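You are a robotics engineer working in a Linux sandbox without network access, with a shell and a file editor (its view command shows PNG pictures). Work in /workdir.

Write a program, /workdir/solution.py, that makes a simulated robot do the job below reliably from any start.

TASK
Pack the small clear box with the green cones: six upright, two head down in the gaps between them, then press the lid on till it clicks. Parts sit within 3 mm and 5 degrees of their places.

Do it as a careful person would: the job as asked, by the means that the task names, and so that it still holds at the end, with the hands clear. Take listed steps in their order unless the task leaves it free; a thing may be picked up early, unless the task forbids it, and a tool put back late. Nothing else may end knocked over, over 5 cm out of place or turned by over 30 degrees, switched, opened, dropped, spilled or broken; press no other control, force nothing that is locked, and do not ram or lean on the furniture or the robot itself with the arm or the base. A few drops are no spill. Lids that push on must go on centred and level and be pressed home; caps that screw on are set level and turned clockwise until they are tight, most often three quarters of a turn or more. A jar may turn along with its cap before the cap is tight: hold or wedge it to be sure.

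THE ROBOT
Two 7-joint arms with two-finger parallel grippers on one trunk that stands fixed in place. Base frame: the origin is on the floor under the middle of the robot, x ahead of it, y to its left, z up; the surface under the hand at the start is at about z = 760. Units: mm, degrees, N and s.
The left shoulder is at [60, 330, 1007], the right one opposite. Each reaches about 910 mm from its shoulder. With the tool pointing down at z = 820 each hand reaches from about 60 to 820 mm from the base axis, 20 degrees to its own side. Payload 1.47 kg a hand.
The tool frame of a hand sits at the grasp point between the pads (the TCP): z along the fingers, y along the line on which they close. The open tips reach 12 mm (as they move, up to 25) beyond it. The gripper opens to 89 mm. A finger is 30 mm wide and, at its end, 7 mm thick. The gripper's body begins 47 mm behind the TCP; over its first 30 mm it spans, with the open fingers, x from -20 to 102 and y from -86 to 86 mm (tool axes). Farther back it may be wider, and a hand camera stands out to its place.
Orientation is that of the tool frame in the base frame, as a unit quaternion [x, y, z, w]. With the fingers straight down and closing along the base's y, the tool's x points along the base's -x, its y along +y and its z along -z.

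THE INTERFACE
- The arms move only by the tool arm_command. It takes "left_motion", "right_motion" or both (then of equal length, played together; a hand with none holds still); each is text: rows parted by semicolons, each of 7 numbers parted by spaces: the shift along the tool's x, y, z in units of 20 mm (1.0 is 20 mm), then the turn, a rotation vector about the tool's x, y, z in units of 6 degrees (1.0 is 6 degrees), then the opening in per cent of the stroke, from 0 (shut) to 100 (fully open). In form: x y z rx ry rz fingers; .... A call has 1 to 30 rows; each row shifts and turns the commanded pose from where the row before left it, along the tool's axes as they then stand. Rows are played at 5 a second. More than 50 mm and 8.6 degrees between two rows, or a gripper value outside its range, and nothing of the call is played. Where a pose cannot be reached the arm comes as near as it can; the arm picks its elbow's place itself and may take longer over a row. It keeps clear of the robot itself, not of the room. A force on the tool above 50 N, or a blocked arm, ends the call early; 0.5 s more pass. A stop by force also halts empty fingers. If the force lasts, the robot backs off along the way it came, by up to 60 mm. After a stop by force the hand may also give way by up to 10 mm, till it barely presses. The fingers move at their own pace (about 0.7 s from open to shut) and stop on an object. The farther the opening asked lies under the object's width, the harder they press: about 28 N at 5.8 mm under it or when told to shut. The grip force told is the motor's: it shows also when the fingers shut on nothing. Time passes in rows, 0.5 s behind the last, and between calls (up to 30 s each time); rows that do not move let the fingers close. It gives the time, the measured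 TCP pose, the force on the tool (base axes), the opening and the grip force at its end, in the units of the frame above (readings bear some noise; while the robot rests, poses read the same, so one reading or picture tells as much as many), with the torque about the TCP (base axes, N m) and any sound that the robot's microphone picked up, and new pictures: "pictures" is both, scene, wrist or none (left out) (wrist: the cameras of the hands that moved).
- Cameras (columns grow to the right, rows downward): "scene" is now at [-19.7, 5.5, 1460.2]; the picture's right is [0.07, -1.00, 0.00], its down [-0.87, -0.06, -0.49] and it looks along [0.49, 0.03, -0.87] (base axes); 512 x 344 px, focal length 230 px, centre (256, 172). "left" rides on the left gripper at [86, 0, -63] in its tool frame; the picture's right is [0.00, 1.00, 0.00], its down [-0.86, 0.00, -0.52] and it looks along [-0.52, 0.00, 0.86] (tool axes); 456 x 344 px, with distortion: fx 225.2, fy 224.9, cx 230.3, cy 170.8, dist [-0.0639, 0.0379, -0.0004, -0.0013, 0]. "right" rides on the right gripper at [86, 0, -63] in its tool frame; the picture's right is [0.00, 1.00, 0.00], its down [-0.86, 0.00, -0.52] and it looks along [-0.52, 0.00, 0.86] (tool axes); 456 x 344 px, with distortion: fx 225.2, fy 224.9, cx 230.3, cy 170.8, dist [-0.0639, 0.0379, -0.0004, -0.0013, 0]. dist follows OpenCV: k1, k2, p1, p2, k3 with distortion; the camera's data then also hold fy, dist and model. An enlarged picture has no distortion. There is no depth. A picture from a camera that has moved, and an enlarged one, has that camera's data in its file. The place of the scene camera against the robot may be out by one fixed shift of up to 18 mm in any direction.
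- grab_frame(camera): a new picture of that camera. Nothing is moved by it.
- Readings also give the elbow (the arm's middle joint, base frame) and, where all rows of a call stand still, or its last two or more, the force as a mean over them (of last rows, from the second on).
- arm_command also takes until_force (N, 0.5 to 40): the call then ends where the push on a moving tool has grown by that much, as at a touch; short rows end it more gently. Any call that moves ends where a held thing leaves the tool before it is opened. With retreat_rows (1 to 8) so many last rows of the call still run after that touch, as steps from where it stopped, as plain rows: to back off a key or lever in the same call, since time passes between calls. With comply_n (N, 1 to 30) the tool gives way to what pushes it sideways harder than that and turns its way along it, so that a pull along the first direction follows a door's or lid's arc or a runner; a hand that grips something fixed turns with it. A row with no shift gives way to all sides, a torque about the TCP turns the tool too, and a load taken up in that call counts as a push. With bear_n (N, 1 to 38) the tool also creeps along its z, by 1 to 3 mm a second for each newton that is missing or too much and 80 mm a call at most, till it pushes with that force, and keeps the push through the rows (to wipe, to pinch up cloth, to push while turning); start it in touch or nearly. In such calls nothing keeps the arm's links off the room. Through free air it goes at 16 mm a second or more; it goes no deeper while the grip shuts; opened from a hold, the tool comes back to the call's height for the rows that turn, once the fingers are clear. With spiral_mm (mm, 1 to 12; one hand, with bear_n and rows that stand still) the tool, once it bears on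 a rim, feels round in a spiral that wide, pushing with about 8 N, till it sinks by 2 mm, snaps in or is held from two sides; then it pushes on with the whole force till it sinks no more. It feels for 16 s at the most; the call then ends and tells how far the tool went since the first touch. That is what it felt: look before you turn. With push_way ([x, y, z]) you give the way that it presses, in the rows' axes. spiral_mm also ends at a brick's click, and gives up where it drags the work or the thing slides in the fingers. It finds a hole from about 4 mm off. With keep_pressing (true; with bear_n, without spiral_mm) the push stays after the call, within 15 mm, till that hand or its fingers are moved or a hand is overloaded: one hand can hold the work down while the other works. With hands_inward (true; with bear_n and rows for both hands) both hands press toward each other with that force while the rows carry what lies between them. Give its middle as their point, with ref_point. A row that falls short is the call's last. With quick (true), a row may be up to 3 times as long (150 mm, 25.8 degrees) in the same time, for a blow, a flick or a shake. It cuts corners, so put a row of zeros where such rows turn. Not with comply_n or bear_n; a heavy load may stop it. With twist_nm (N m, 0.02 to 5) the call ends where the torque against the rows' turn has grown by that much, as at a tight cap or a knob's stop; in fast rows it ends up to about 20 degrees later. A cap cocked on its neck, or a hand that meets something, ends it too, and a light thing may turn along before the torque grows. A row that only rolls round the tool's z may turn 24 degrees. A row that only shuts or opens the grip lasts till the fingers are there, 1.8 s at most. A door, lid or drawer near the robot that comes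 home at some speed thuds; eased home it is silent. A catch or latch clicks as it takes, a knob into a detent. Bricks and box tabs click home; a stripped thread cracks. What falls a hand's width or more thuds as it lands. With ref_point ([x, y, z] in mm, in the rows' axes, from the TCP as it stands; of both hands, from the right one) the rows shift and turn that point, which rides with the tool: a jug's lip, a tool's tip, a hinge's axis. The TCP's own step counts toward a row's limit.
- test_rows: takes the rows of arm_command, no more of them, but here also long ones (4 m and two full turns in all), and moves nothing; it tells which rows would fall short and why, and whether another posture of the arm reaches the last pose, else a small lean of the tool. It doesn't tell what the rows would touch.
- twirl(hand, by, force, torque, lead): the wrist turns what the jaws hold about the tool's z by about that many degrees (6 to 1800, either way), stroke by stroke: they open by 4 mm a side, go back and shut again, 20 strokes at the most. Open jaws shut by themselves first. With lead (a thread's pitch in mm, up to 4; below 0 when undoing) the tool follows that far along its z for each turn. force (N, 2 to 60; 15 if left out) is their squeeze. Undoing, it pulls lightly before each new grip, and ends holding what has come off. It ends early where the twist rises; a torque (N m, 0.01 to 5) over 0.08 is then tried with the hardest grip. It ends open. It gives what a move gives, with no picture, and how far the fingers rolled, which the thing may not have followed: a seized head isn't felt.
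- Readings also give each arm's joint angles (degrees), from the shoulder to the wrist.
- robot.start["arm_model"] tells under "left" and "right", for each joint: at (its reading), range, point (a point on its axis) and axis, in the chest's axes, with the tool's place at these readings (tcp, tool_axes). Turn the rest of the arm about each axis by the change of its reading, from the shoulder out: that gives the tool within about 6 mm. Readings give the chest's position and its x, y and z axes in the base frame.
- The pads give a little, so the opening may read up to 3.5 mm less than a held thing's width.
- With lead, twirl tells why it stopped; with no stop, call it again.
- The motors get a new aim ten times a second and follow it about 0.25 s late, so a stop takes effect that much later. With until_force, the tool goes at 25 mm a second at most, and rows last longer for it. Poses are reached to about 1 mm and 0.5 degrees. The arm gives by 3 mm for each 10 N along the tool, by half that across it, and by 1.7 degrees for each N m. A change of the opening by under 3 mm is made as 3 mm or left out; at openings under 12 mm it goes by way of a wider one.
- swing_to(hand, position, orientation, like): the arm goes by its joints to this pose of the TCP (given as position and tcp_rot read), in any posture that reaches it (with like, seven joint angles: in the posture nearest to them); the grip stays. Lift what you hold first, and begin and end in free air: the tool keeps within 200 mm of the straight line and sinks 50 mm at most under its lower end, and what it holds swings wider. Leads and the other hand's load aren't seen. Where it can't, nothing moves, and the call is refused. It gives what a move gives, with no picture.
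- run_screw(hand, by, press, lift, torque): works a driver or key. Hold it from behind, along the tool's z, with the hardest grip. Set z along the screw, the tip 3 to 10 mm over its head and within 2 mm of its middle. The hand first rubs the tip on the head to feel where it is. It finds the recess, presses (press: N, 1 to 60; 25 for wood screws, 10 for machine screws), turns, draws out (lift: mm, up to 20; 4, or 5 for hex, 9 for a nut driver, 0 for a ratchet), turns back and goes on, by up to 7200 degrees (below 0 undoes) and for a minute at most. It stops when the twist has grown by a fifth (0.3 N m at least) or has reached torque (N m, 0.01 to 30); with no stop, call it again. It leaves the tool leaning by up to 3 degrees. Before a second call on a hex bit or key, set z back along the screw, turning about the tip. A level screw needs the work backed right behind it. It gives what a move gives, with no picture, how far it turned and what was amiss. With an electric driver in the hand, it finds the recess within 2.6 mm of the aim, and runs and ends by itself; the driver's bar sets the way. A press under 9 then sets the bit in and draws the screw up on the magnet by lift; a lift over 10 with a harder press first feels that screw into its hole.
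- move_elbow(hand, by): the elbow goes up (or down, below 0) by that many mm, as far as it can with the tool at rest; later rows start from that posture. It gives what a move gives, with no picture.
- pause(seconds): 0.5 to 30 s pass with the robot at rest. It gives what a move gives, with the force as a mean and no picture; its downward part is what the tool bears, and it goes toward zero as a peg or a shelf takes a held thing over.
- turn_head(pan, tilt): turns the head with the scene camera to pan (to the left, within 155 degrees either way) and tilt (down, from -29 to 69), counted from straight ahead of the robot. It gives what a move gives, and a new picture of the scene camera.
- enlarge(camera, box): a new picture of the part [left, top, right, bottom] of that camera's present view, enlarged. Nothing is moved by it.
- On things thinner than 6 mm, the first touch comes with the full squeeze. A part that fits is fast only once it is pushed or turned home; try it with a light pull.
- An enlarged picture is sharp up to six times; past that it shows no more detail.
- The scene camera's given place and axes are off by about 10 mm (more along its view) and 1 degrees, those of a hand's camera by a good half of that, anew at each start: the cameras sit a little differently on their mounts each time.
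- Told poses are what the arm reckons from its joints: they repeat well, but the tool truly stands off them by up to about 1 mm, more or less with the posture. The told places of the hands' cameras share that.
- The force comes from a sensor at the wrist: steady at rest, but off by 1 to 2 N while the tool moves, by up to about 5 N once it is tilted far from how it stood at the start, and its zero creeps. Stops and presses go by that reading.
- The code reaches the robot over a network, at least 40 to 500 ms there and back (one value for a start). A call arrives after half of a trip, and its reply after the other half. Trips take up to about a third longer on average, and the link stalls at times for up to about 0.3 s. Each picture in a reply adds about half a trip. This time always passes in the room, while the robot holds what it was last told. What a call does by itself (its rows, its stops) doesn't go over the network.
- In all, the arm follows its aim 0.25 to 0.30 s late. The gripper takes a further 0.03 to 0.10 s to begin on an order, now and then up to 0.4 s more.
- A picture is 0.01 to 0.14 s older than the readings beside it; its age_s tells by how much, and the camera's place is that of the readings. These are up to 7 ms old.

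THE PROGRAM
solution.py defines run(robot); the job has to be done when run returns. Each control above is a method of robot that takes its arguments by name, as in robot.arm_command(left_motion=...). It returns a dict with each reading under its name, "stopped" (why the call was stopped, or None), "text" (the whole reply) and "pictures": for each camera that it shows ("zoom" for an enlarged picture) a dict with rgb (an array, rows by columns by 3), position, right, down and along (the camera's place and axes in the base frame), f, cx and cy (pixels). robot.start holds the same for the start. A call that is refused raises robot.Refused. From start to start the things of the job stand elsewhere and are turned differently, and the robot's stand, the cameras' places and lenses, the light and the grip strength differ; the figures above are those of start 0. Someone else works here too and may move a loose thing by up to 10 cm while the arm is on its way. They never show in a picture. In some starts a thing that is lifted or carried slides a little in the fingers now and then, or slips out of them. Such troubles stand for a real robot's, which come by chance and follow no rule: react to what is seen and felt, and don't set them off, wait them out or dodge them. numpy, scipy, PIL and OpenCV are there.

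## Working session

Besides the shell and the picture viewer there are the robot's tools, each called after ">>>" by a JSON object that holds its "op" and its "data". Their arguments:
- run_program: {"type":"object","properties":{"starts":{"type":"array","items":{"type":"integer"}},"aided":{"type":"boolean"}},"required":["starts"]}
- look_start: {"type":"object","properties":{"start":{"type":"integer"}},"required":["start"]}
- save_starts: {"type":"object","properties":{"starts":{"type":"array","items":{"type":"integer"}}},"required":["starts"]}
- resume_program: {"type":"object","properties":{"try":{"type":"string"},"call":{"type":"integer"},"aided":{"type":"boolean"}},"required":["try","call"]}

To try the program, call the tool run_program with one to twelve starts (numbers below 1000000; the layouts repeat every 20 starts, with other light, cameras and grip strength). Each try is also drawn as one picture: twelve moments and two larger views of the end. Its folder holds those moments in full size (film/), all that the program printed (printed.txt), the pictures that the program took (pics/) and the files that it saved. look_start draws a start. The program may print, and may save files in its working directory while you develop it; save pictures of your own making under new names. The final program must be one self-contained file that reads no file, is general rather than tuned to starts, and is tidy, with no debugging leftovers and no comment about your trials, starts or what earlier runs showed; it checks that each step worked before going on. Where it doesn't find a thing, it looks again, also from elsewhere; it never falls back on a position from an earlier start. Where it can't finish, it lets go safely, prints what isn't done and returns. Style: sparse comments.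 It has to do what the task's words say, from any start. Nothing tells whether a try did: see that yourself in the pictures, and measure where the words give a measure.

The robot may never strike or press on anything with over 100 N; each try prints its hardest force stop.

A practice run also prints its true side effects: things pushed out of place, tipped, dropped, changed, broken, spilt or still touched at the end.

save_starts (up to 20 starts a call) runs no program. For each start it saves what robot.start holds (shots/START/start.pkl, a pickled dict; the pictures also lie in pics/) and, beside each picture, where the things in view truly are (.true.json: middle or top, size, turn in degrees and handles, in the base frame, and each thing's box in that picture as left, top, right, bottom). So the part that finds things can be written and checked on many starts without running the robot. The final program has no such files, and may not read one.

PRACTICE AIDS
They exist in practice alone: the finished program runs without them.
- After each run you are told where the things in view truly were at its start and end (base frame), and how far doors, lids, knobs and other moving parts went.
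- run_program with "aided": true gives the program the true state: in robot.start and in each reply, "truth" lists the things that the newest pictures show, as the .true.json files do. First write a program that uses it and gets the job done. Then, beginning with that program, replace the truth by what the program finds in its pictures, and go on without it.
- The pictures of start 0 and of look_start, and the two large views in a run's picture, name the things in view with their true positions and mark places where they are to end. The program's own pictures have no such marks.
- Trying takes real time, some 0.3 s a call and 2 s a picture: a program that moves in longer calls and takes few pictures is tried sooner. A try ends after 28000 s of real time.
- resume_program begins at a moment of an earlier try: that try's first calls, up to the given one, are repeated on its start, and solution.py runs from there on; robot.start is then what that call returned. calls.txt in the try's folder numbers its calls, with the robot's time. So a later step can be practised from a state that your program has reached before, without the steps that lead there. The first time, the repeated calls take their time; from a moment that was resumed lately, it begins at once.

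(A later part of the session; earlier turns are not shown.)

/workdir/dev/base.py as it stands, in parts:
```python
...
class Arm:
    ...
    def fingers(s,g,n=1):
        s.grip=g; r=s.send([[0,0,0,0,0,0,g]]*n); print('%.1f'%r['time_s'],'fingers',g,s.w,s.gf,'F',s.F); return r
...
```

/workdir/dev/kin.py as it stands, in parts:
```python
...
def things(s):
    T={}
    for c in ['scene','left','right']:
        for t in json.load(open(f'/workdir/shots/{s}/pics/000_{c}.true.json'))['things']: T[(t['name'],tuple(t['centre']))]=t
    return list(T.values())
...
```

View /workdir/pics/m.png

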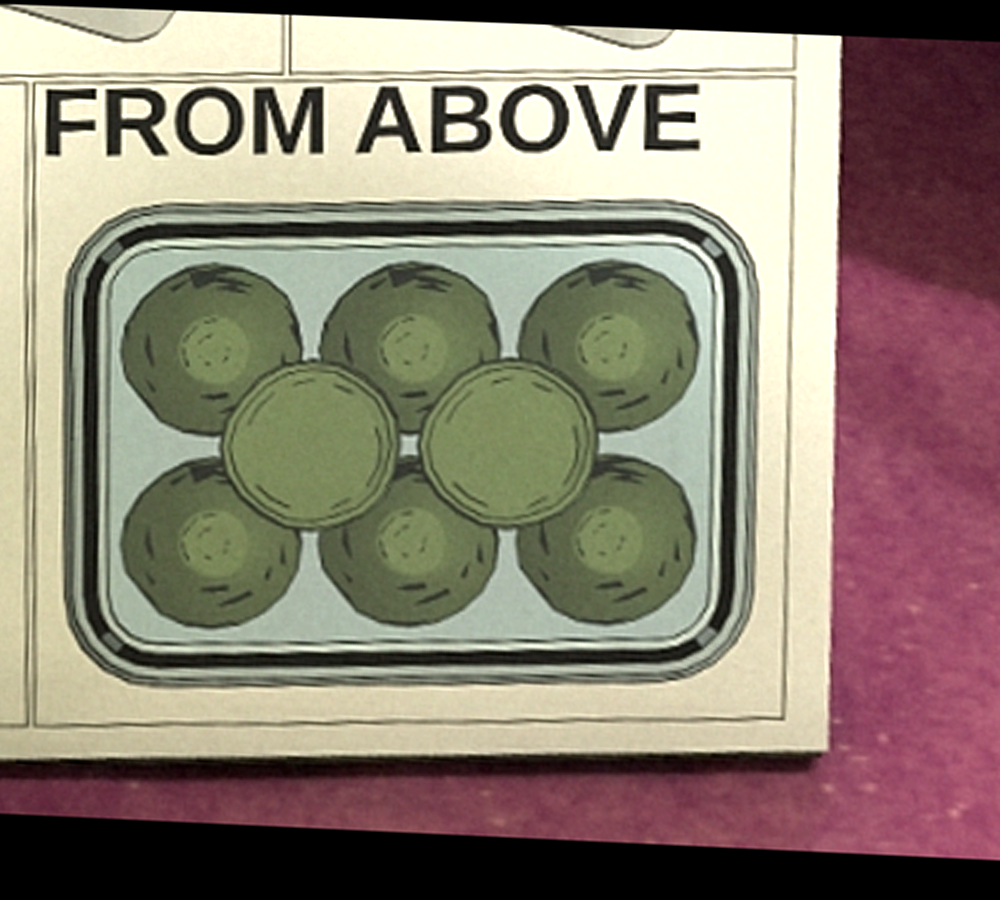

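```bash
mkdir -p /workdir/src; cd /workdir/src; cat > a_head.py <<'E'
"""Packs eight incense cones into the small clear box and snaps the lid on.

A hand pose is [x, y, z, yaw, tilt, roll]; at zero angles the fingers point down and the hand camera is on the
robot's side. Tilt turns the hand about the line on which the fingers close. Units: mm, degrees, N.
"""
import cv2
import numpy as np
from scipy.optimize import least_squares
from scipy.spatial.transform import Rotation

UP = np.array([0.0, 0.0, 1.0])
FLIP = np.diag([-1.0, 1.0, -1.0])
STROKE = 88.8
TABLE = 760.0

CONE_LENGTH, BASE_RADIUS, TIP_RADIUS = 40.0, 10.4, 4.0
TAPER = np.degrees(np.arctan((BASE_RADIUS - TIP_RADIUS) / CONE_LENGTH))
PITCH = 22.7
SLOTS = [(u * PITCH, v * PITCH) for v in (0.5, -0.5) for u in (-1, 0, 1)]
GAPS = [(-0.5 * PITCH, 0.0), (0.5 * PITCH, 0.0)]

# Heights over the table and half sizes.
FLOOR, RIM, JIG_TOP, LID_HEIGHT, LID_RESTING = 9.5, 38.0, 18.0, 21.0, 34.5
BOX_HALF, JIG_HALF, LID_HALF = (38.0, 26.5), (53.0, 41.0), (40.0, 28.5)
LEAFLET_GAP, LEAFLET_RISE, LEAFLET_HEIGHT = 62.0, 1.4, 275.0


class Trouble(Exception):
    """A step went wrong; a new look and another try may mend it."""


class Slipped(Trouble):
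    """The held thing left the fingers."""


def unit(v):
    return np.asarray(v, float) / np.linalg.norm(v)


def wrap(angle, period=360.0):
    return (angle + period / 2) % period - period / 2


def heading(yaw):
    return np.array([np.cos(np.radians(yaw)), np.sin(np.radians(yaw)), 0.0])


def azimuth(v):
    return np.degrees(np.arctan2(v[1], v[0]))


def angle_between(a, b):
    return np.degrees(np.arccos(np.clip(unit(a) @ unit(b), -1, 1)))


def attitude(pose):
    return Rotation.from_euler('ZYX', np.asarray(pose)[..., 3:] * [1, -1, 1], degrees=True).as_matrix() @ FLIP


def pose_at(point, tool_point, yaw, tilt, roll=0.0):
    """The hand pose that brings a point of the tool frame to a point of the base frame."""
    pose = np.array([0, 0, 0, yaw, tilt, roll], float)
    pose[:3] = point - attitude(pose) @ tool_point
    return pose


def raised(pose, by):
    return pose + np.array([0, 0, by, 0, 0, 0.0])


def grid(xs, ys, zs):
    return np.stack(np.meshgrid(xs, ys, zs), -1).reshape(-1, 3).astype(float)


class Frame:
    """A rigid placement: an origin and a matrix whose columns are the axes."""

    def __init__(self, origin, axes):
        self.origin, self.axes = np.array(origin, float), np.array(axes, float)

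    @classmethod
    def level(cls, origin, yaw):
        return cls(origin, np.column_stack([heading(yaw), heading(yaw + 90), UP]))

    @classmethod
    def along(cls, origin, z):
        z = unit(z)
        x = unit(np.cross(UP if abs(z[2]) < 0.9 else [0, 1, 0], z))
        return cls(origin, np.column_stack([x, np.cross(z, x), z]))

    @classmethod
    def of_hand(cls, pose):
        return cls(pose[:3], attitude(pose))

    @property
    def yaw(self):
        return azimuth(self.axes[:, 0])

    @property
    def z(self):
        return self.axes[:, 2]

    def out(self, points):
        return np.asarray(points, float) @ self.axes.T + self.origin

    def into(self, points):
        return (np.asarray(points, float) - self.origin) @ self.axes

    def __mul__(self, inner):
        return Frame(self.out(inner.origin), self.axes @ inner.axes)

    def inverse(self):
        return Frame(-self.origin @ self.axes, self.axes.T)

    def moved(self, shift, turn=(0, 0, 0)):
        """Shifted and turned about its own origin, along the outer axes."""
        return Frame(self.origin + shift, Rotation.from_rotvec(turn, degrees=True).as_matrix() @ self.axes)


# A cone is a Frame with its origin in the middle of the wide end and z towards the tip.

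def cone_radius(station):
    return BASE_RADIUS + (TIP_RADIUS - BASE_RADIUS) * station / CONE_LENGTH


def cone_middle(cone):
    return cone.out([0, 0, CONE_LENGTH / 2])


def standing_cone(foot):
    return Frame.along(foot, UP)


def lying_cone(spot, yaw):
    """A cone on its side with its middle over the spot and its tip towards yaw."""
    cos, sin = np.cos(np.radians(TAPER)), np.sin(np.radians(TAPER))
    axis = heading(yaw) * cos - UP * sin
    return Frame.along(spot + UP * cone_radius(CONE_LENGTH / 2) * cos - axis * CONE_LENGTH / 2, axis)


def stands(cone):
    return cone.z[2] > 0.95


def ring(radius, z, count=32):
    a = np.linspace(0, 2 * np.pi, count, endpoint=False)
    return np.column_stack([radius * np.cos(a), radius * np.sin(a), np.full(count, z)])


CONE_SHELL = np.vstack([ring(BASE_RADIUS, 0.0), ring(TIP_RADIUS, CONE_LENGTH)])
LID_SHELL = grid(np.linspace(-1, 1, 7) * LID_HALF[0], np.linspace(-1, 1, 5) * LID_HALF[1], [0.0])


E
cat > b_arm.py <<'E'
def finger_reach(opening):
    """How far the finger tips stand beyond the TCP."""
    return np.interp(opening, [0, 18, 36, 53, 71, 89], [24.9, 25.3, 24.5, 22.3, 18.5, 12.3])


def hand_shape(narrow, wide):
    """Points on the hand while its opening stays in a range, and the sideways room that each one needs."""
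    tip = max(finger_reach(narrow), finger_reach(wide))
    across = np.linspace(-15, 15, 11)
    inner, outer = narrow / 2, wide / 2

    def both(low, high, count):
        ys = np.linspace(low, high, count)
        return np.concatenate([ys, -ys])

    parts = [(grid(across, both(inner, outer + 7, 5), [tip]), 1.0),
             (grid([-15, 15], both(inner, outer + 7, 5), tip - np.arange(3, 15, 3)), 1.0),
             (grid(across[::2], both(inner + 3, outer + 12, 3), tip - np.array([14, 22])), 3.0),
             (grid([-19, 0, 19], both(inner + 5, outer + 22, 3), tip - np.array([32, 45])), 6.0),
             (grid([-20, 0, 20], both(10, outer + 42, 5), [-40, -55]), 8.0),
             (grid([-38, 0, 38], np.linspace(-54, 54, 5), [-60, -90, -120]), 14.0),
             (grid([70, 86, 103], [-14, 0, 14], [-45, -63, -82]), 10.0),
             (np.vstack([ring(60, z, 8) for z in (-160, -210, -260, -300)]), 25.0)]
    return np.vstack([p for p, _ in parts]), np.concatenate([np.full(len(p), room) for p, room in parts])


class Arm:
    def __init__(self, robot, side):
        self.robot, self.side = robot, side
        start = robot.start
        model = start['arm_model'][side]
        chest = Frame(start['chest position'], np.transpose(start['chest axes']))
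        self.home_joints = np.array(model['at'], float)
        self.limits = np.array(model['range'], float)
        self.joint_points = chest.out(model['point'])
        self.joint_axes = np.array([unit(chest.axes @ axis) for axis in model['axis']])
        self.home_tool = chest * Frame(model['tcp'], np.transpose(model['tool_axes']))
        self.sign = 1 if side == 'left' else -1
        self.parking = np.array([300.0, 380.0 * self.sign, 1050.0, 20.0 * self.sign, 0.0, 0.0])
        self.aim = np.zeros(6)
        self.read(start)
        self.aim, self.home_pose = self.pose.copy(), self.pose.copy()
        self.opening = STROKE
        self.load = None
        self.mount_error = np.zeros(6)
        self.calibrated = False
        self.heard = ''

    def read(self, reply):
        axes = Rotation.from_quat(reply[self.side + '_tcp_rot']).as_matrix()
        angles = Rotation.from_matrix(axes @ FLIP).as_euler('ZYX', degrees=True) * [1, -1, 1]
        angles[0] = self.aim[3] + wrap(angles[0] - self.aim[3])
        self.pose = np.concatenate([reply[self.side + '_position'], angles])
        self.force = np.array(reply[self.side + '_contact_force'], float)
        self.width = reply[self.side + '_gripper_width']
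        self.squeeze = reply[self.side + '_grip_force']

    @property
    def frame(self):
        return Frame.of_hand(self.pose)

    def yaws(self, yaw, period=360.0):
        """The yaws equal to the given one, up to the period, that the wrist may be able to take."""
        return self.sign * np.arange((self.sign * yaw + 70) % period - 70, 345, period)

    def forward(self, joints):
        count = len(joints)
        axes, shift = np.tile(np.eye(3), (count, 1, 1)), np.zeros((count, 3))
        points, ways = [], []
        for k, (point, way) in enumerate(zip(self.joint_points, self.joint_axes)):
            points.append(axes @ point + shift)
            ways.append(axes @ way)
            turn = Rotation.from_rotvec(np.outer(joints[:, k] - self.home_joints[k], way), degrees=True)
            axes = axes @ turn.as_matrix()
            shift = points[-1] - axes @ point
        tcp = axes @ self.home_tool.origin + shift
        jacobian = np.stack([np.hstack([np.cross(w, tcp - p) / 250, w]) for p, w in zip(points, ways)], -1)
        return tcp, axes @ self.home_tool.axes, jacobian

    def strain(self, poses):
        """How awkward each pose is for the arm: 0 at ease, infinite out of reach."""
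        poses = np.atleast_2d(poses)
        joints = np.tile(self.home_joints, (len(poses), 1))
        for share in np.minimum(np.arange(1, 37) / 26, 1):
            goal = self.home_pose + share * (poses - self.home_pose)
            tcp, axes, jacobian = self.forward(joints)
            turn = Rotation.from_matrix(attitude(goal) @ axes.transpose(0, 2, 1)).as_rotvec()
            miss = np.hstack([(goal[:, :3] - tcp) / 250, turn])
            pull = np.radians(self.home_joints - joints) * [0.1, 0.03, 0.1, 0, 0.03, 0, 0]
            across = jacobian.transpose(0, 2, 1)
            rest = miss[..., None] - jacobian @ pull[..., None]
            change = pull + (across @ np.linalg.solve(jacobian @ across + 0.002 * np.eye(6), rest))[..., 0]
            joints = np.clip(joints + np.clip(np.degrees(change), -20, 20), *self.limits.T)
        spare = np.minimum(joints - self.limits[:, 0], self.limits[:, 1] - joints)
        cost = np.sum((np.maximum(30 - spare, 0) / [12, 12, 12, 25, 12, 12, 12]) ** 2, 1)
        cost += (np.maximum(60 - joints[:, 3], 0) / 12) ** 2 + (np.maximum(20 - joints[:, 5], 0) / 30) ** 2
        return np.where((np.linalg.norm(miss, axis=1) < 0.008) & (joints[:, 3] > 32), cost, np.inf)

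    def rows(self, way):
        rows, last = [], self.aim
        for pose in way:
            axes = attitude(last)
            turn = Rotation.from_matrix(axes.T @ attitude(pose)).as_rotvec(degrees=True)
            rows.append([*((pose[:3] - last[:3]) @ axes / 20), *(turn / 6), 100 * self.opening / STROKE])
            last = pose
        return {self.side + '_motion': '; '.join(' '.join(f'{x:.5f}' for x in row) for row in rows)}

    def subdivide(self, path, step, turn):
        way, last = [], self.aim
        for pose in path:
            change = pose - last
            count = int(np.ceil(max(np.linalg.norm(change[:3]) / step, np.linalg.norm(change[3:]) / turn, 0.1)))
            way += [last + change * (k + 1) / count for k in range(count)]
            last = pose
        return way

    def reaches(self, path):
        way = self.subdivide(path, 400, 25)
        way = [way[k] for k in np.unique(np.linspace(len(way) - 1, 0, 30).round().astype(int))]
        try:
            return 'fall short' not in self.robot.test_rows(**self.rows(way))['text']
        except self.robot.Refused:
            return False

    def move(self, path, step=45.0, touch=None, rest=0, bearing=False):
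        """Moves through the poses; returns True where it was ended by a touch of the given force."""
        way = self.subdivide(path, step, 8.0)
        way += [way[-1]] * rest
        options = {'until_force': touch} if touch else {}
        while way:
            part, way = way[:30], way[30:]
            reply = self.robot.arm_command(**self.rows(part), **options)
            first, self.aim = self.aim, part[-1].copy()
            self.read(reply)
            self.heard += ' ' + str(reply.get('heard') or '')
            why = reply['stopped'] or ''
            if 'as much as was asked' in why:
                line = np.vstack([np.linspace(a, b, 40) for a, b in zip([first] + part, part)])
                self.aim = line[np.argmin(np.linalg.norm(line[:, :3] - self.pose[:3], axis=1))]
                return True
            if why or 'out of reach' in reply['text']:
                self.aim = self.pose.copy()
                if 'left the tool' not in why:
                    raise Trouble(f'the {self.side} arm did not get through: {why or "out of reach"}')
                if self.load is not None:
                    raise Slipped('the held thing left the fingers')
                return self.move([path[-1]], step, touch, rest)
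        if not bearing:
            far = np.linalg.norm(self.pose[:3] - self.aim[:3]) > 3
            self.aim += (self.pose - self.aim) * (1.0 if far else 0.2)
        return False

    def set_opening(self, opening):
        self.opening = min(opening, STROKE)
        self.move([self.aim], rest=1, bearing=True)

    def lower(self, goal, touch=3.0, last=12.0):
        """Goes straight down, taking the arm's play out on the way; returns True on a touch."""
        if self.aim[2] - goal[2] > last + 4:
            if self.move([raised(goal, last)], step=5, touch=touch):
                return True
            goal = goal + 0.7 * (self.aim - self.pose) * [1, 1, 1, 0, 0, 0]
        return self.move([goal], step=2, touch=touch)


E
cat > ../dev/reach.py <<'E'
import sys,pickle,json,numpy as np,time
sys.path.insert(0,'/workdir/dev')
exec(open('/workdir/src/a_head.py').read()+open('/workdir/src/b_arm.py').read())
from kin import things
class Rb: pass
np.set_printoptions(precision=1,suppress=True,linewidth=220)
for s in range(20):
    r=Rb(); r.start=pickle.load(open(f'/workdir/shots/{s}/start.pkl','rb'))
    T=things(s); box=[t for t in T if 'box' in t['name']][0]; lid=[t for t in T if 'lid' in t['name']][0]
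    B=Frame.level([*box['centre'][:2],760],box['yaw'])
    out=f"{s:2d} box {box['centre'][:2]} {box['yaw']}"
    for side in ['left','right']:
        a=Arm(r,side); out+=' | '+side[0]
        # upright placing at worst slot, hover height
        res=[]
        for tilt in [0,10,20,30]:
            best=[]
            for sl in SLOTS:
                P=[pose_at(B.out([*sl,90]),[0,0,25],y,t) for y in a.yaws(B.yaw,90) for t in {tilt,-tilt}]
                best.append(a.strain(np.array(P)).min())
            res.append(max(best))
        out+=' slot '+str(np.array(res))
        res=[]
        for tilt in [0,15,25,35,45]:
            c=[]
            for t in {tilt,-tilt}:
                for y in a.yaws(lid['yaw'],180):
                    y2=y+wrap(B.yaw-y,180)
                    P=[pose_at(np.array([*lid['centre'][:2],z]),[0,0,20],y,t) for z in (770,825)]+[pose_at(B.out([0,0,z]),[0,0,20],y2,t) for z in (45,85)]
                    c.append(a.strain(np.array(P)).max())
            res.append(min(c))
        out+=' lid '+str(np.array(res))
    print(out)
E
cd ..; time python3 dev/reach.py
```

```text
 0 box [419.0, 66.0] -83.0 | l slot [0. 0. 0. 0.] lid [0. 0. 0. 0. 0.] | r slot [0. 0. 0. 0.] lid [0. 0. 0. 0. 0.]
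 1 box [574.0, 65.0] -34.0 | l slot [0. 0. 0. 0.] lid [inf 0.  0.1 0.3 0.3] | r slot [0. 0. 0. 0.] lid [inf  0.  0. inf  0.]
 2 box [419.0, 87.0] -81.0 | l slot [0. 0. 0. 0.] lid [0. 0. 0. 0. 0.] | r slot [0. 0. 0. 0.] lid [0. 0. 0. 0. 0.]
 3 box [410.0, 38.0] -85.0 | l slot [0. 0. 0. 0.] lid [0.  0.  0.3 0.6 0.4] | r slot [0. 0. 0. 0.] lid [0. 0. 0. 0. 0.]
 4 box [547.0, 40.0] -80.0 | l slot [0. 0. 0. 0.] lid [0. 0. 0. 0. 0.] | r slot [0. 0. 0. 0.] lid [0. 0. 0. 0. 0.]
 5 box [576.0, 30.0] -102.0 | l slot [0. 0. 0. 0.] lid [0. 0. 0. 0. 0.] | r slot [0. 0. 0. 0.] lid [0. 0. 0. 0. 0.]
 6 box [667.0, 14.0] -101.0 | l slot [1.7 0.  0.  0. ] lid [inf inf 0.8 0.  0. ] | r slot [inf 0.1 0.  0. ] lid [0.8 0.  0.  0.  0. ]
 7 box [417.0, 14.0] -91.0 | l slot [0. 0. 0. 0.] lid [0. 0. 0. 0. 0.] | r slot [0. 0. 0. 0.] lid [0. 0. 0. 0. 0.]
 8 box [672.0, 15.0] -75.0 | l slot [inf  0.  0.  0.] lid [inf inf 0.1 0.  0. ] | r slot [inf 3.5 1.3 0.5] lid [1.8 2.3 inf inf inf]
 9 box [419.0, 79.0] -78.0 | l slot [0. 0. 0. 0.] lid [0. 0. 0. 0. 0.] | r slot [0. 0. 0. 0.] lid [0. 0. 0. 0. 0.]
10 box [560.0, 49.0] -79.0 | l slot [0. 0. 0. 0.] lid [inf  0.  0.  0.  0.] | r slot [0. 0. 0. 0.] lid [0. 0. 0. 0. 0.]
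11 box [678.0, 59.0] -58.0 | l slot [1.2 0.  0.  0. ] lid [inf inf inf 0.7 0. ] | r slot [inf 0.4 0.  0. ] lid [inf inf inf inf inf]
12 box [696.0, 24.0] -75.0 | l slot [inf 0.5 0.  0. ] lid [inf inf 1.2 0.  0. ] | r slot [inf  1.  0.  0.] lid [inf inf inf inf inf]
13 box [415.0, 46.0] -86.0 | l slot [0. 0. 0. 0.] lid [0. 0. 0. 0. 0.] | r slot [0. 0. 0. 0.] lid [0. 0. 0. 0. 0.]
14 box [663.0, 34.0] -55.0 | l slot [inf 3.  0.8 0. ] lid [inf inf inf 3.6 2.7] | r slot [inf  0.  0.  0.] lid [inf 4.2 1.3 1.8 3.1]
15 box [637.0, 76.0] -34.0 | l slot [0. 0. 0. 0.] lid [inf inf 0.4 0.  0. ] | r slot [inf  0.  0.  0.] lid [inf inf inf inf 2.4]
16 box [429.0, 6.0] -90.0 | l slot [0. 0. 0. 0.] lid [0.  0.  0.  0.1 0. ] | r slot [0. 0. 0. 0.] lid [0. 0. 0. 0. 0.]
17 box [425.0, 0.0] -93.0 | l slot [0. 0. 0. 0.] lid [0. 0. 0. 0. 0.] | r slot [0. 0. 0. 0.] lid [0. 0. 0. 0. 0.]
18 box [412.0, 2.0] -89.0 | l slot [0. 0. 0. 0.] lid [0. 0. 0. 0. 0.] | r slot [0. 0. 0. 0.] lid [0. 0. 0. 0. 0.]
19 box [531.0, 34.0] -76.0 | l slot [0. 0. 0. 0.] lid [0. 0. 0. 0. 0.] | r slot [0. 0. 0. 0.] lid [0. 0. 0. 0. 0.]
real	0m26.105s
user	0m25.373s
sys	0m0.245s
```

```bash
cd /workdir/src; cat > d_table.py <<'E'
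class Table:
    """What is known to stand on the table, and how much room that leaves the hands."""

    def __init__(self):
        self.box = None     # level frame on the table under the box: x along it, y towards the leaflet
        self.lid = None     # origin in the middle of its open side
        self.loose = []     # cones that are not in their places
        self.packed = {}    # place in the box -> cone, in the box's frame
        self.leaflet_gap = LEAFLET_GAP

    def cones(self):
        return self.loose + [self.box * cone for cone in self.packed.values()]

    def over_box(self, point, margin=0.0):
        return bool(np.all(np.abs(self.box.into(point)[:2]) < np.add(BOX_HALF, margin)))

    def heights(self, points, room, skip):
        """How high the things reach that lie within each point's room."""
        local = self.box.into(points)
        top = np.clip((local[:, 1] + room - self.leaflet_gap) * LEAFLET_RISE, 0, LEAFLET_HEIGHT)
        beyond_wall = np.max(np.abs(local[:, :2]) - BOX_HALF, 1)
        at_jig = np.max(np.abs(local[:, :2]) - JIG_HALF, 1) < room + 1
        at_box = np.where(beyond_wall > room, JIG_TOP, np.where(beyond_wall > -room - 2.5, RIM, FLOOR))
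        top = self.box.origin[2] + np.maximum(top, at_jig * at_box)
        if self.lid is not None and self.lid is not skip:
            at_lid = np.max(np.abs(self.lid.into(points)[:, :2]) - LID_HALF, 1) < room + 2
            top[at_lid] = np.maximum(top[at_lid], self.lid.origin[2] + LID_HEIGHT)
        for cone in self.cones():
            if cone is skip:
                continue
            doubt = 0.0 if self.over_box(cone.origin) else 3.0
            near = np.flatnonzero(np.linalg.norm((points - cone_middle(cone))[:, :2], axis=1) < room + 35)
            for station in np.linspace(0, CONE_LENGTH, 11):
                centre, radius = cone.out([0, 0, station]), cone_radius(station)
                off = np.linalg.norm((points[near] - centre)[:, :2], axis=1) - room[near] - doubt
                bulge = np.sqrt(np.maximum(radius ** 2 - np.maximum(off, 0) ** 2, 0) * max(1 - cone.z[2] ** 2, 0))
                top[near] = np.maximum(top[near], np.where(off < radius, centre[2] + bulge, 0))
        return top

    def headroom(self, poses, shape, skip=None, wider=0.0, floor=0.0):
        """For each pose, by how much the hand clears the things and the given height over the table."""
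        poses = np.atleast_2d(poses)
        points, room = shape
        world = points @ attitude(poses).transpose(0, 2, 1) + poses[:, None, :3]
        top = self.heights(world.reshape(-1, 3), np.tile(room + wider, len(poses)), skip)
        return (world[..., 2] - np.maximum(top, self.box.origin[2] + floor).reshape(len(poses), -1)).min(1)

    def aloft(self, poses, shape):
        """The poses, raised as far as needed to travel over everything."""
        poses = np.array(poses, float, ndmin=2)
        poses[:, 2] += np.maximum(7 - self.headroom(poses, shape, wider=10.0, floor=CONE_LENGTH + 3), 0)
        return poses

    def route(self, start, goal, shape):
        change = goal - start
        count = int(max(np.linalg.norm(change[:3]) / 20, np.linalg.norm(change[3:]) / 7.5)) + 2
        way = self.aloft(np.linspace(start, goal, count), shape)
        crest = np.argmax(way[:, 2] - np.linspace(start[2], goal[2], count))
        way[:crest + 1, 2] = np.maximum(way[:crest + 1, 2], np.linspace(way[0, 2], way[crest, 2], crest + 1))
        way[crest:, 2] = np.maximum(way[crest:, 2], np.linspace(way[crest, 2], way[-1, 2], count - crest))
        return list(way) + [goal]

    def free_spots(self):
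        """Places on the cloth in front of the box with nothing near, best first."""
        spots = self.box.out(grid(np.arange(-80, 130, 15), np.arange(-130, -70, 15), [0]))
        others = [cone_middle(cone) for cone in self.cones()] + [self.box.origin]
        others += [] if self.lid is None else list(self.lid.out(LID_SHELL))
        room = np.linalg.norm((spots[:, None] - np.array(others))[..., :2], axis=2).min(1)
        aside = np.linalg.norm(self.box.into(spots) - [0, -95, 0], axis=1)
        return spots[np.argsort(0.1 * aside - np.minimum(room, 70))]


def with_load(shape, points):
    return np.vstack([shape[0], points]), np.concatenate([shape[1], np.zeros(len(points))])


def lean_in_hand(held):
    """The angle from the fingers' direction to a held thing's z, in the sense of the hand's tilt."""
    return np.degrees(np.arctan2(-held.z[0], held.z[2]))


class Grasp:
    """One way to take a thing: the arm, its pose, the openings, and how the thing then sits in the hand."""

    def __init__(self, arm, pick, thing, width, slack, cost):
        self.arm, self.pick, self.width, self.opening, self.cost = arm, pick, width, width + slack, cost
        self.held = Frame.of_hand(pick).inverse() * thing
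        self.put = None


class Goal:
    """Where a cone is to go: its middle, its axis' angle from straight down, and how far it may fall."""

    def __init__(self, middle, lean, fall):
        self.middle, self.lean, self.fall = middle, lean, fall

    def tilt_for(self, held):
        return min((wrap(side * self.lean - lean_in_hand(held)) for side in (1, -1)), key=abs)

    def pose_for(self, held, yaw):
        return pose_at(self.middle, cone_middle(held), yaw, self.tilt_for(held))


def cone_grasps(table, arm, cone, goal):
    """Ways to take the cone that leave the hand room and let it be turned as the goal asks."""
    by_tip = goal.lean > 135
    options = []
    if stands(cone) and by_tip:
        for tilt in (0, 10, -10, 18, -18, 27, -27):
            x = np.clip(0.6 * tilt, -8, 8)
            station = 30.5 + (15 - abs(x)) * np.sin(np.radians(abs(tilt)))
            options += [(yaw, tilt, station, [x], (tilt / 14) ** 2) for yaw in arm.yaws(table.box.yaw, 15)]
    else:
        yaws = arm.yaws(table.box.yaw, 30) if abs(cone.z[2]) > 0.97 else arm.yaws(azimuth(cone.z), 180)
        for yaw in yaws:
            for tilt in range(-60, 61, 5):
                along = cone.z @ attitude([0, 0, 0, yaw, tilt, 0])[:, 2]
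                if abs(along) > 0.4:
                    station = 6.0 if along > 0 else 25.0
                    options.append((yaw, tilt, station, sorted(np.arange(-10, 11.0), key=abs), (tilt / 40) ** 2))
    grasps = []
    for yaw, tilt, station, xs, cost in options:
        width = 2 * cone_radius(station if station > 20 else 0)
        slack = 5.0 if table.over_box(cone_middle(cone)) else 13.0
        picks = np.array([pose_at(cone.out([0, 0, station]), [x, 0, finger_reach(width)], yaw, tilt) for x in xs])
        if abs(goal.tilt_for(Frame.of_hand(picks[0]).inverse() * cone)) > 62:
            continue
        shape = hand_shape(width, width + slack)
        clear = np.flatnonzero(table.headroom(picks, shape, skip=cone) > 1.5)
        if len(clear):
            pick = picks[clear[0]]
            tight = table.headroom(pick, shape, skip=cone, wider=4.0)[0] < 1
            grasps.append(Grasp(arm, pick, cone, width, slack, cost + 2.0 * tight))
    return grasps


def cone_puts(table, arm, held, width, goal, skip=None):
    """Poses in which the held cone can be let go at the goal, and their costs."""
    poses = np.array([goal.pose_for(held, yaw) for yaw in arm.yaws(table.box.yaw, 15)])
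    shape = hand_shape(width, width + 5)
    fall = np.maximum(0.5 - table.headroom(poses, shape, skip), 0)
    safe_fall = np.maximum(0.5 - table.headroom(poses, shape, skip, wider=1.2), 0)
    poses[:, 2] += np.where(safe_fall <= goal.fall, safe_fall, fall)
    cost = 0.15 * safe_fall + 2.0 * (safe_fall > goal.fall) + (poses[:, 4] / 40) ** 2
    cost += (wrap(poses[:, 3] - table.box.yaw, 90) / 40) ** 2
    return poses[fall <= goal.fall], cost[fall <= goal.fall]


def effort(arm, poses, rise):
    """The arm's strain at the poses and at the given height over them."""
    return np.maximum(*np.split(arm.strain(np.vstack([poses, raised(poses, rise)])), 2))


def turning(a, b):
    return (np.abs(a[..., 3] - b[..., 3]) + np.abs(a[..., 4] - b[..., 4])) / 120


def cone_plans(table, arm, cone, goal):
    grasps = cone_grasps(table, arm, cone, goal)
    if not grasps:
        return []
    strains = effort(arm, np.array([grasp.pick for grasp in grasps]), 45)
    puts, plans = {}, []
    for grasp, strain in zip(grasps, strains):
        if not np.isfinite(strain):
            continue
        kind = tuple(np.round([*cone_middle(grasp.held) / 2, lean_in_hand(grasp.held) / 3]))
        if kind not in puts:
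            poses, cost = cone_puts(table, arm, grasp.held, grasp.width, goal, skip=cone)
            puts[kind] = poses, cost + effort(arm, poses, 50) if len(poses) else cost
        poses, cost = puts[kind]
        if np.isfinite(cost).any():
            cost = cost + turning(poses, grasp.pick)
            grasp.put = poses[np.argmin(cost)]
            grasp.cost += strain + cost.min()
            plans.append(grasp)
    return plans


def lid_pose(held, seat, yaw):
    """The hand pose, near the given yaw, that sets the held lid level and square on the seat."""
    tilt = wrap(180 - lean_in_hand(held))
    length = attitude([0, 0, 0, yaw, tilt, 0]) @ held.axes[:, 0]
    return pose_at(seat.origin, held.origin, yaw + wrap(seat.yaw - azimuth(length), 180), tilt)


def lid_plans(table, arm, seat):
    lid, plans = table.lid, []
    for turn, width, slack, cost in ((0, 53.0, 20.0, 0.0), (90, 76.0, 12.8, 4.0)):
        shape = hand_shape(width - 6, width + slack)
        for yaw in arm.yaws(lid.yaw + turn, 180):
            for tilt in (0, 12, -12, 20, -20, 28, -28, 36, -36, 44, -44):
                x = np.clip(0.5 * tilt, -7, 7)
                height = 5.5 + (15 - abs(x)) * np.sin(np.radians(abs(tilt)))
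                pick = pose_at(lid.out([0, 0, height]), [x, 0, finger_reach(width - 4)], yaw, tilt)
                for spin in (0, 180, -180):
                    grasp = Grasp(arm, pick, lid, width, slack, cost + (tilt / 16) ** 2)
                    grasp.put = lid_pose(grasp.held, seat, yaw + spin)
                    room = table.headroom([pick, grasp.put], hand_shape(width, width + 12), skip=lid)[1]
                    if room > -8 and table.headroom(pick, shape, skip=lid)[0] > 1.5:
                        plans.append(grasp)
    if plans:
        picks, puts = (np.array([getattr(plan, name) for plan in plans]) for name in ('pick', 'put'))
        for plan, cost in zip(plans, effort(arm, picks, 50) + effort(arm, puts, 50) + turning(picks, puts)):
            plan.cost += cost
    return [plan for plan in plans if np.isfinite(plan.cost)]


E
cat > ../dev/aided_job.py <<'E'
import pickle,time
np.set_printoptions(precision=1,suppress=True,linewidth=200)
LOG=[]
CAM=np.array([86,0,-63.])
def tproj(pic,P):
    d=np.array(P,float)-pic['position']; z=d@pic['along']
    return np.stack([pic['cx']+pic['f']*(d@pic['right'])/z,pic['cy']+pic['f']*(d@pic['down'])/z],-1)
class Job:
    def __init__(s,robot):
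        s.robot=robot; s.arms=[Arm(robot,'left'),Arm(robot,'right')]; s.table=Table(); s.active=None
    def snap(s,label,cam,box,arm=None,**kw):
        r=s.robot.enlarge(camera=cam,box=[int(round(b)) for b in box])
        LOG.append(dict(label=label,cam=cam,pic=r['pictures']['zoom'],truth=r.get('truth'),pose=None if arm is None else arm.pose.copy(),width=None if arm is None else arm.width,load=None if arm is None or arm.load is None else (arm.load.origin,arm.load.axes),**kw))
        return r
    def close(s,label,arm,pts,pad=12,**kw):
        t=arm.frame.into(pts)-CAM; z=t@[-.518,0,.855]; px=np.stack([230+225*t[:,1]/z,171+225*(t@[-.855,0,-.518])/z],1)
        lo=np.maximum(px.min(0)-pad,0); hi=np.minimum(px.max(0)+pad,[456,344])
        return s.snap(label,arm.side,[*lo,*hi],arm,**kw)
    def rimpts(s): return s.table.box.out(grid([-45,45],[-33,33],[10,50]))
    def shape(s,arm):
        sh=hand_shape(arm.width,max(arm.width,arm.opening))
        return sh if arm.load is None else with_load(sh,arm.load.out(s.load_shell))
    def travel(s,arm,goal):
        way=s.table.route(arm.aim,goal,s.shape(arm))
        arm.move(way,step=45 if arm.load is None else 30,rest=1)
    def use(s,arm):
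        if s.active is not None and s.active is not arm: s.travel(s.active,s.active.parking)
        s.active=arm
    def choose(s,plans):
        for p in sorted(plans,key=lambda p:p.cost+turning(p.pick,p.arm.aim)+(0 if p.arm is s.active else 3))[:12]:
            s.use(p.arm)
            if p.arm.reaches([raised(p.pick,50),p.pick,raised(p.pick,50),raised(p.put,50),p.put]): return p
            print('   not reached',p.arm.side,p.pick,p.put)
        raise Trouble('no plan')
    def joints(s,arm): return np.array(s.robot.pause(seconds=0.5)[arm.side+'_joint angles'])
    def views(s,arm):
        T=s.table; s.use(arm); arm.opening=STROKE
        opts=[]
        for yaw in arm.yaws(T.box.yaw,45):
            for tilt in(-35,-15,0,15,30):
                for D in(135,210):
                    opts.append(pose_at(T.box.out([0,0,RIM]),CAM+D*unit([-.42,0,.9]),yaw,tilt))
        opts=np.array(opts); ok=(T.headroom(opts,hand_shape(89,89),wider=10,floor=43)>7)&(arm.strain(opts)<1.5); opts=opts[ok]
        sc=np.array([1,1,1,.6,2,0]); sel=[np.argmin(turning(opts,np.array([0,0,0,20*arm.sign,0,0]))+opts[:,2]/300)]
        for k in range(5): sel.append(np.argmax(np.min([np.linalg.norm((opts-opts[j])*sc,axis=1) for j in sel],0)))
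        first=opts[sel[0]]
        extra=[first+[-30,45,20,0,0,0],first+[-30,-45,20,0,0,0],first+[-40,0,90,0,0,0]]
        for k,p in enumerate([first]+extra+sorted(opts[sel[1:]],key=lambda p:arm.sign*p[3])):
            if not arm.reaches([p]): print('view not reached',p); continue
            s.travel(arm,p); s.close('calib',arm,s.rimpts(),pad=20)
        p=pose_at(T.box.out([-20,-110,75]),[0,0,25],opts[sel[0]][3]+180*0,0); p=pose_at(T.box.out([60,-90,70]),[0,0,25],20*arm.sign,-0)
        if not arm.reaches([p]): p[4]=15
        s.travel(arm,p)
        for w in(STROKE,50,20):
            arm.set_opening(w); s.snap('fingers',arm.side,[100,150,360,344] if w>60 else [140,150,320,290],arm)
    def cone(s,cone,place,goal):
        T=s.table; t0=time.time()
        p=s.choose(sum((cone_plans(T,a,cone,goal) for a in s.arms),[])); arm=p.arm
        print('plan',arm.side,p.pick,p.put,'cost %.1f'%p.cost,'%.1fs'%(time.time()-t0))
        arm.opening=p.opening
        hover=T.aloft(raised(p.pick,30),hand_shape(p.opening,p.opening))[0]
        s.travel(arm,hover); s.close('hover',arm,cone_middle(cone)+grid([-45,45],[-45,45],[0]),target=cone_middle(cone))
        t=arm.lower(p.pick); print('  pick touch',t,arm.pose-p.pick,s.joints(arm))
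        if t: arm.move([raised(arm.aim,1)])
        arm.set_opening(0); arm.load=arm.frame.inverse()*cone; s.load_shell=CONE_SHELL; T.loose.remove(cone)
        print('  width',arm.width,arm.squeeze)
        arm.move([hover],step=15,rest=1); s.close('held',arm,arm.load.out(CONE_SHELL)@arm.frame.axes.T+arm.frame.origin,pad=20)
        put=goal.pose_for(arm.load,p.put[3]); put[2]+=max(0,0.5-T.headroom(put,hand_shape(arm.width,arm.width+5),wider=1.2 if goal.fall>5 else 0)[0])
        s.travel(arm,T.aloft(put,s.shape(arm))[0]); s.close('over',arm,np.vstack([s.rimpts(),(arm.frame*arm.load).out(CONE_SHELL)]))
        t=arm.lower(put if goal.fall>5 else raised(put,-1)); print('  put touch',t,arm.pose-put,'fall %.1f'%(put[2]-goal.pose_for(arm.load,p.put[3])[2]),s.joints(arm))
        arm.load=None; arm.set_opening(arm.width+5.5)
        T.packed[place]=Frame.along([*place,FLOOR],UP) if goal.lean>90 else Frame.along([*place,FLOOR+40],-UP)
        arm.move([raised(put,55)],step=12,rest=1); r=s.close('after',arm,s.rimpts())
        print('  ',[(T.box.into(t['centre']).round(1).tolist(),t['tilt']) for t in r['truth'] if 'green' in t['name'] and T.over_box(t['centre'],10)])
    def lid(s):
        T=s.table; seat=T.box.moved(UP*LID_RESTING); lid=T.lid
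        p=s.choose(sum((lid_plans(T,a,seat) for a in s.arms),[])); arm=p.arm
        print('lid',arm.side,p.pick,p.put,'cost %.1f'%p.cost,p.width)
        arm.opening=p.opening; hover=T.aloft(raised(p.pick,45),hand_shape(p.opening,p.opening))[0]
        LP=grid([-50,50],[-40,40],[0,21])
        s.travel(arm,hover); s.close('lidhover',arm,lid.out(LP))
        t=arm.lower(p.pick); print('  touch',t); s.close('lidlow',arm,lid.out(LP))
        arm.set_opening(p.width-7); arm.load=arm.frame.inverse()*lid; s.load_shell=LID_SHELL; T.lid=None; print('  w',arm.width,arm.squeeze,s.joints(arm))
        arm.move([hover],step=15,rest=1); s.close('lidheld',arm,(arm.frame*arm.load).out(LP))
        put=lid_pose(arm.load,seat,p.put[3])
        look=raised(put,65); look[:3]+=heading(put[3])*45
        if arm.reaches([look]): s.travel(arm,look); s.close('lidbox',arm,s.rimpts()); s.close('lidheld2',arm,(arm.frame*arm.load).out(LP))
        else: print('no look')
        s.travel(arm,T.aloft(put,s.shape(arm))[0]); s.close('lidover',arm,np.vstack([s.rimpts(),(arm.frame*arm.load).out(LP)]))
        t=arm.lower(raised(put,-2),last=9); print('  put',t,arm.pose-put,arm.width,arm.squeeze,s.joints(arm))
        arm.load=None; arm.set_opening(p.width+12); arm.move([raised(put,50)],step=12,rest=1); r=s.close('lidon',arm,s.rimpts())
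        print([(t['centre'],t['yaw'],t['tilt']) for t in r['truth'] if 'clear' in t['name']])
        T.lid=seat; top=seat.out([0,0,LID_HEIGHT]); best=None
        opts=np.array([pose_at(top,[15*np.sign(t),0,24.9],y,t) for y in arm.yaws(T.box.yaw,30) for t in(0,12,-12,20,-20,30,-30)])
        c=effort(arm,opts,20)+(opts[:,4]/8)**2+turning(opts,arm.aim)+1e3*(T.headroom(opts,hand_shape(0,0))<-1); press=opts[np.argmin(c)]; print('press',press)
        arm.opening=0; s.travel(arm,raised(press,20)); t=arm.lower(raised(press,-5),last=10); print('  touch',t,arm.pose-press); p0=arm.pose.copy(); arm.heard=''
        for k in range(12):
            arm.move([arm.aim+[*(-0.6*(arm.pose-p0)[:2]),-2.5,0,0,0]],rest=1,bearing=True); print('   ',arm.pose-p0,arm.force,arm.heard.strip(),arm.squeeze)
            if 'snap' in arm.heard or arm.force[2]>40: break
        arm.move([raised(press,50)],step=12,rest=1); r=s.close('lidshut',arm,s.rimpts())
        print([(t['centre'],t['yaw'],t['tilt']) for t in r['truth'] if 'clear' in t['name']])
    def run(s):
        T=s.table
        for a in s.arms: a.move([a.parking])
        r=s.robot.grab_frame(camera='scene'); sc=r['pictures']['scene']; tr=r['truth']
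        LOG.append(dict(label='scene',cam='scene',pic=sc,truth=tr))
        b=[t for t in tr if 'box' in t['name']][0]; T.box=Frame.level([*b['centre'][:2],760],b['yaw'])
        l=[t for t in tr if 'lid' in t['name']][0]; T.lid=Frame.level([*l['centre'][:2],760],l['yaw'])
        for t in tr:
            if 'leaflet' in t['name']: T.leaflet_gap=T.box.into(t['centre'])[1]-96-4
            if 'green' in t['name']:
                c=np.array([*t['centre'][:2],760.]); T.loose.append(standing_cone(c) if t['tilt']<10 else lying_cone(c,t['yaw']+180))
        for lab,g in(('scenebox',grid([-80,80],[-60,110],[0])),('sceneleft',grid([-260,30],[-240,100],[0,40])),('sceneright',grid([-30,300],[-240,120],[0,40]))):
            px=tproj(sc,T.box.out(g)); s.snap(lab,'scene',[*np.maximum(px.min(0),0),*np.minimum(px.max(0),[512,344])])
        s.views(s.arms[0])
        for place in SLOTS+GAPS:
            up=place in SLOTS
            c=min([c for c in T.loose if stands(c)==up],key=lambda c:np.linalg.norm(c.origin-T.box.origin))
            s.cone(c,place,Goal(T.box.out([*place,FLOOR+20]),180 if up else 0,2.5 if up else 24))
        s.lid()
def run(robot):
    j=Job(robot)
    try: j.run()
    except Trouble as e: print('TROUBLE',e); j.snap('end','scene',[100,60,420,280])
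    finally: pickle.dump(LOG,open('log.pkl','wb'))
E
cd ..; cat src/a_head.py src/b_arm.py src/d_table.py dev/aided_job.py > solution.py; python3 -c "import solution"
```

```text
(no output)
```

>>> {"op": "run_program", "data": {"starts": [12], "aided": true}}

```text
start 12: the program crashed; ended at 5 s after 3 calls; force stops 0; side effects: none; picture: runs/009_start12/film.png
truly, at the start (base frame, mm): green incense cone middle [550.0, -32.0, 780.0], turned 124.0 degrees; green incense cone middle [538.0, 56.0, 780.0], turned 116.0 degrees; green incense cone middle [592.0, 35.0, 780.0], turned 169.0 degrees; green incense cone middle [603.0, 129.0, 780.0], turned -111.0 degrees; green incense cone middle [665.0, 110.0, 780.0], turned -117.0 degrees; green incense cone middle [678.0, 191.0, 780.0], turned -47.0 degrees; green incense cone middle [606.0, -118.0, 767.0], turned 113.0 degrees; green incense cone middle [660.0, -114.0, 767.0], turned 93.0 degrees; raised clear lid middle [744.0, -77.0, 770.0], turned -62.0 degrees; small clear box middle [696.0, 24.0, 783.0], turned -75.0 degrees
truly, at the end (base frame, mm): green incense cone middle [550.0, -32.0, 780.0], turned 124.0 degrees; green incense cone middle [538.0, 56.0, 780.0], turned 116.0 degrees; green incense cone middle [592.0, 35.0, 780.0], turned 169.0 degrees; green incense cone middle [603.0, 129.0, 780.0], turned -111.0 degrees; green incense cone middle [665.0, 110.0, 780.0], turned -117.0 degrees; green incense cone middle [678.0, 191.0, 780.0], turned -47.0 degrees; green incense cone middle [606.0, -118.0, 767.0], turned 113.0 degrees; green incense cone middle [660.0, -114.0, 767.0], turned 93.0 degrees; raised clear lid middle [744.0, -77.0, 770.0], turned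 -62.0 degrees
Traceback (most recent call last):
  File "solution.py", line 649, in run
    try: j.run()
         ~~~~~^^
  File "solution.py", line 633, in run
    b=[t for t in tr if 'box' in t['name']][0]; T.box=Frame.level([*b['centre'][:2],760],b['yaw'])
      ~~~~~~~~~~~~~~~~~~~~~~~~~~~~~~~~~~~~~^^^
IndexError: list index out of range
```

```bash
cd /workdir; R=$(ls -d runs/* | tail -1); echo $R; cut -c1-250 $R/printed.txt | grep -v '^   \[(\[' 
```

```text
runs/009_start12
Traceback (most recent call last):
  File "solution.py", line 649, in run
    try: j.run()
         ~~~~~^^
  File "solution.py", line 633, in run
    b=[t for t in tr if 'box' in t['name']][0]; T.box=Frame.level([*b['centre'][:2],760],b['yaw'])
      ~~~~~~~~~~~~~~~~~~~~~~~~~~~~~~~~~~~~~^^^
IndexError: list index out of range
```

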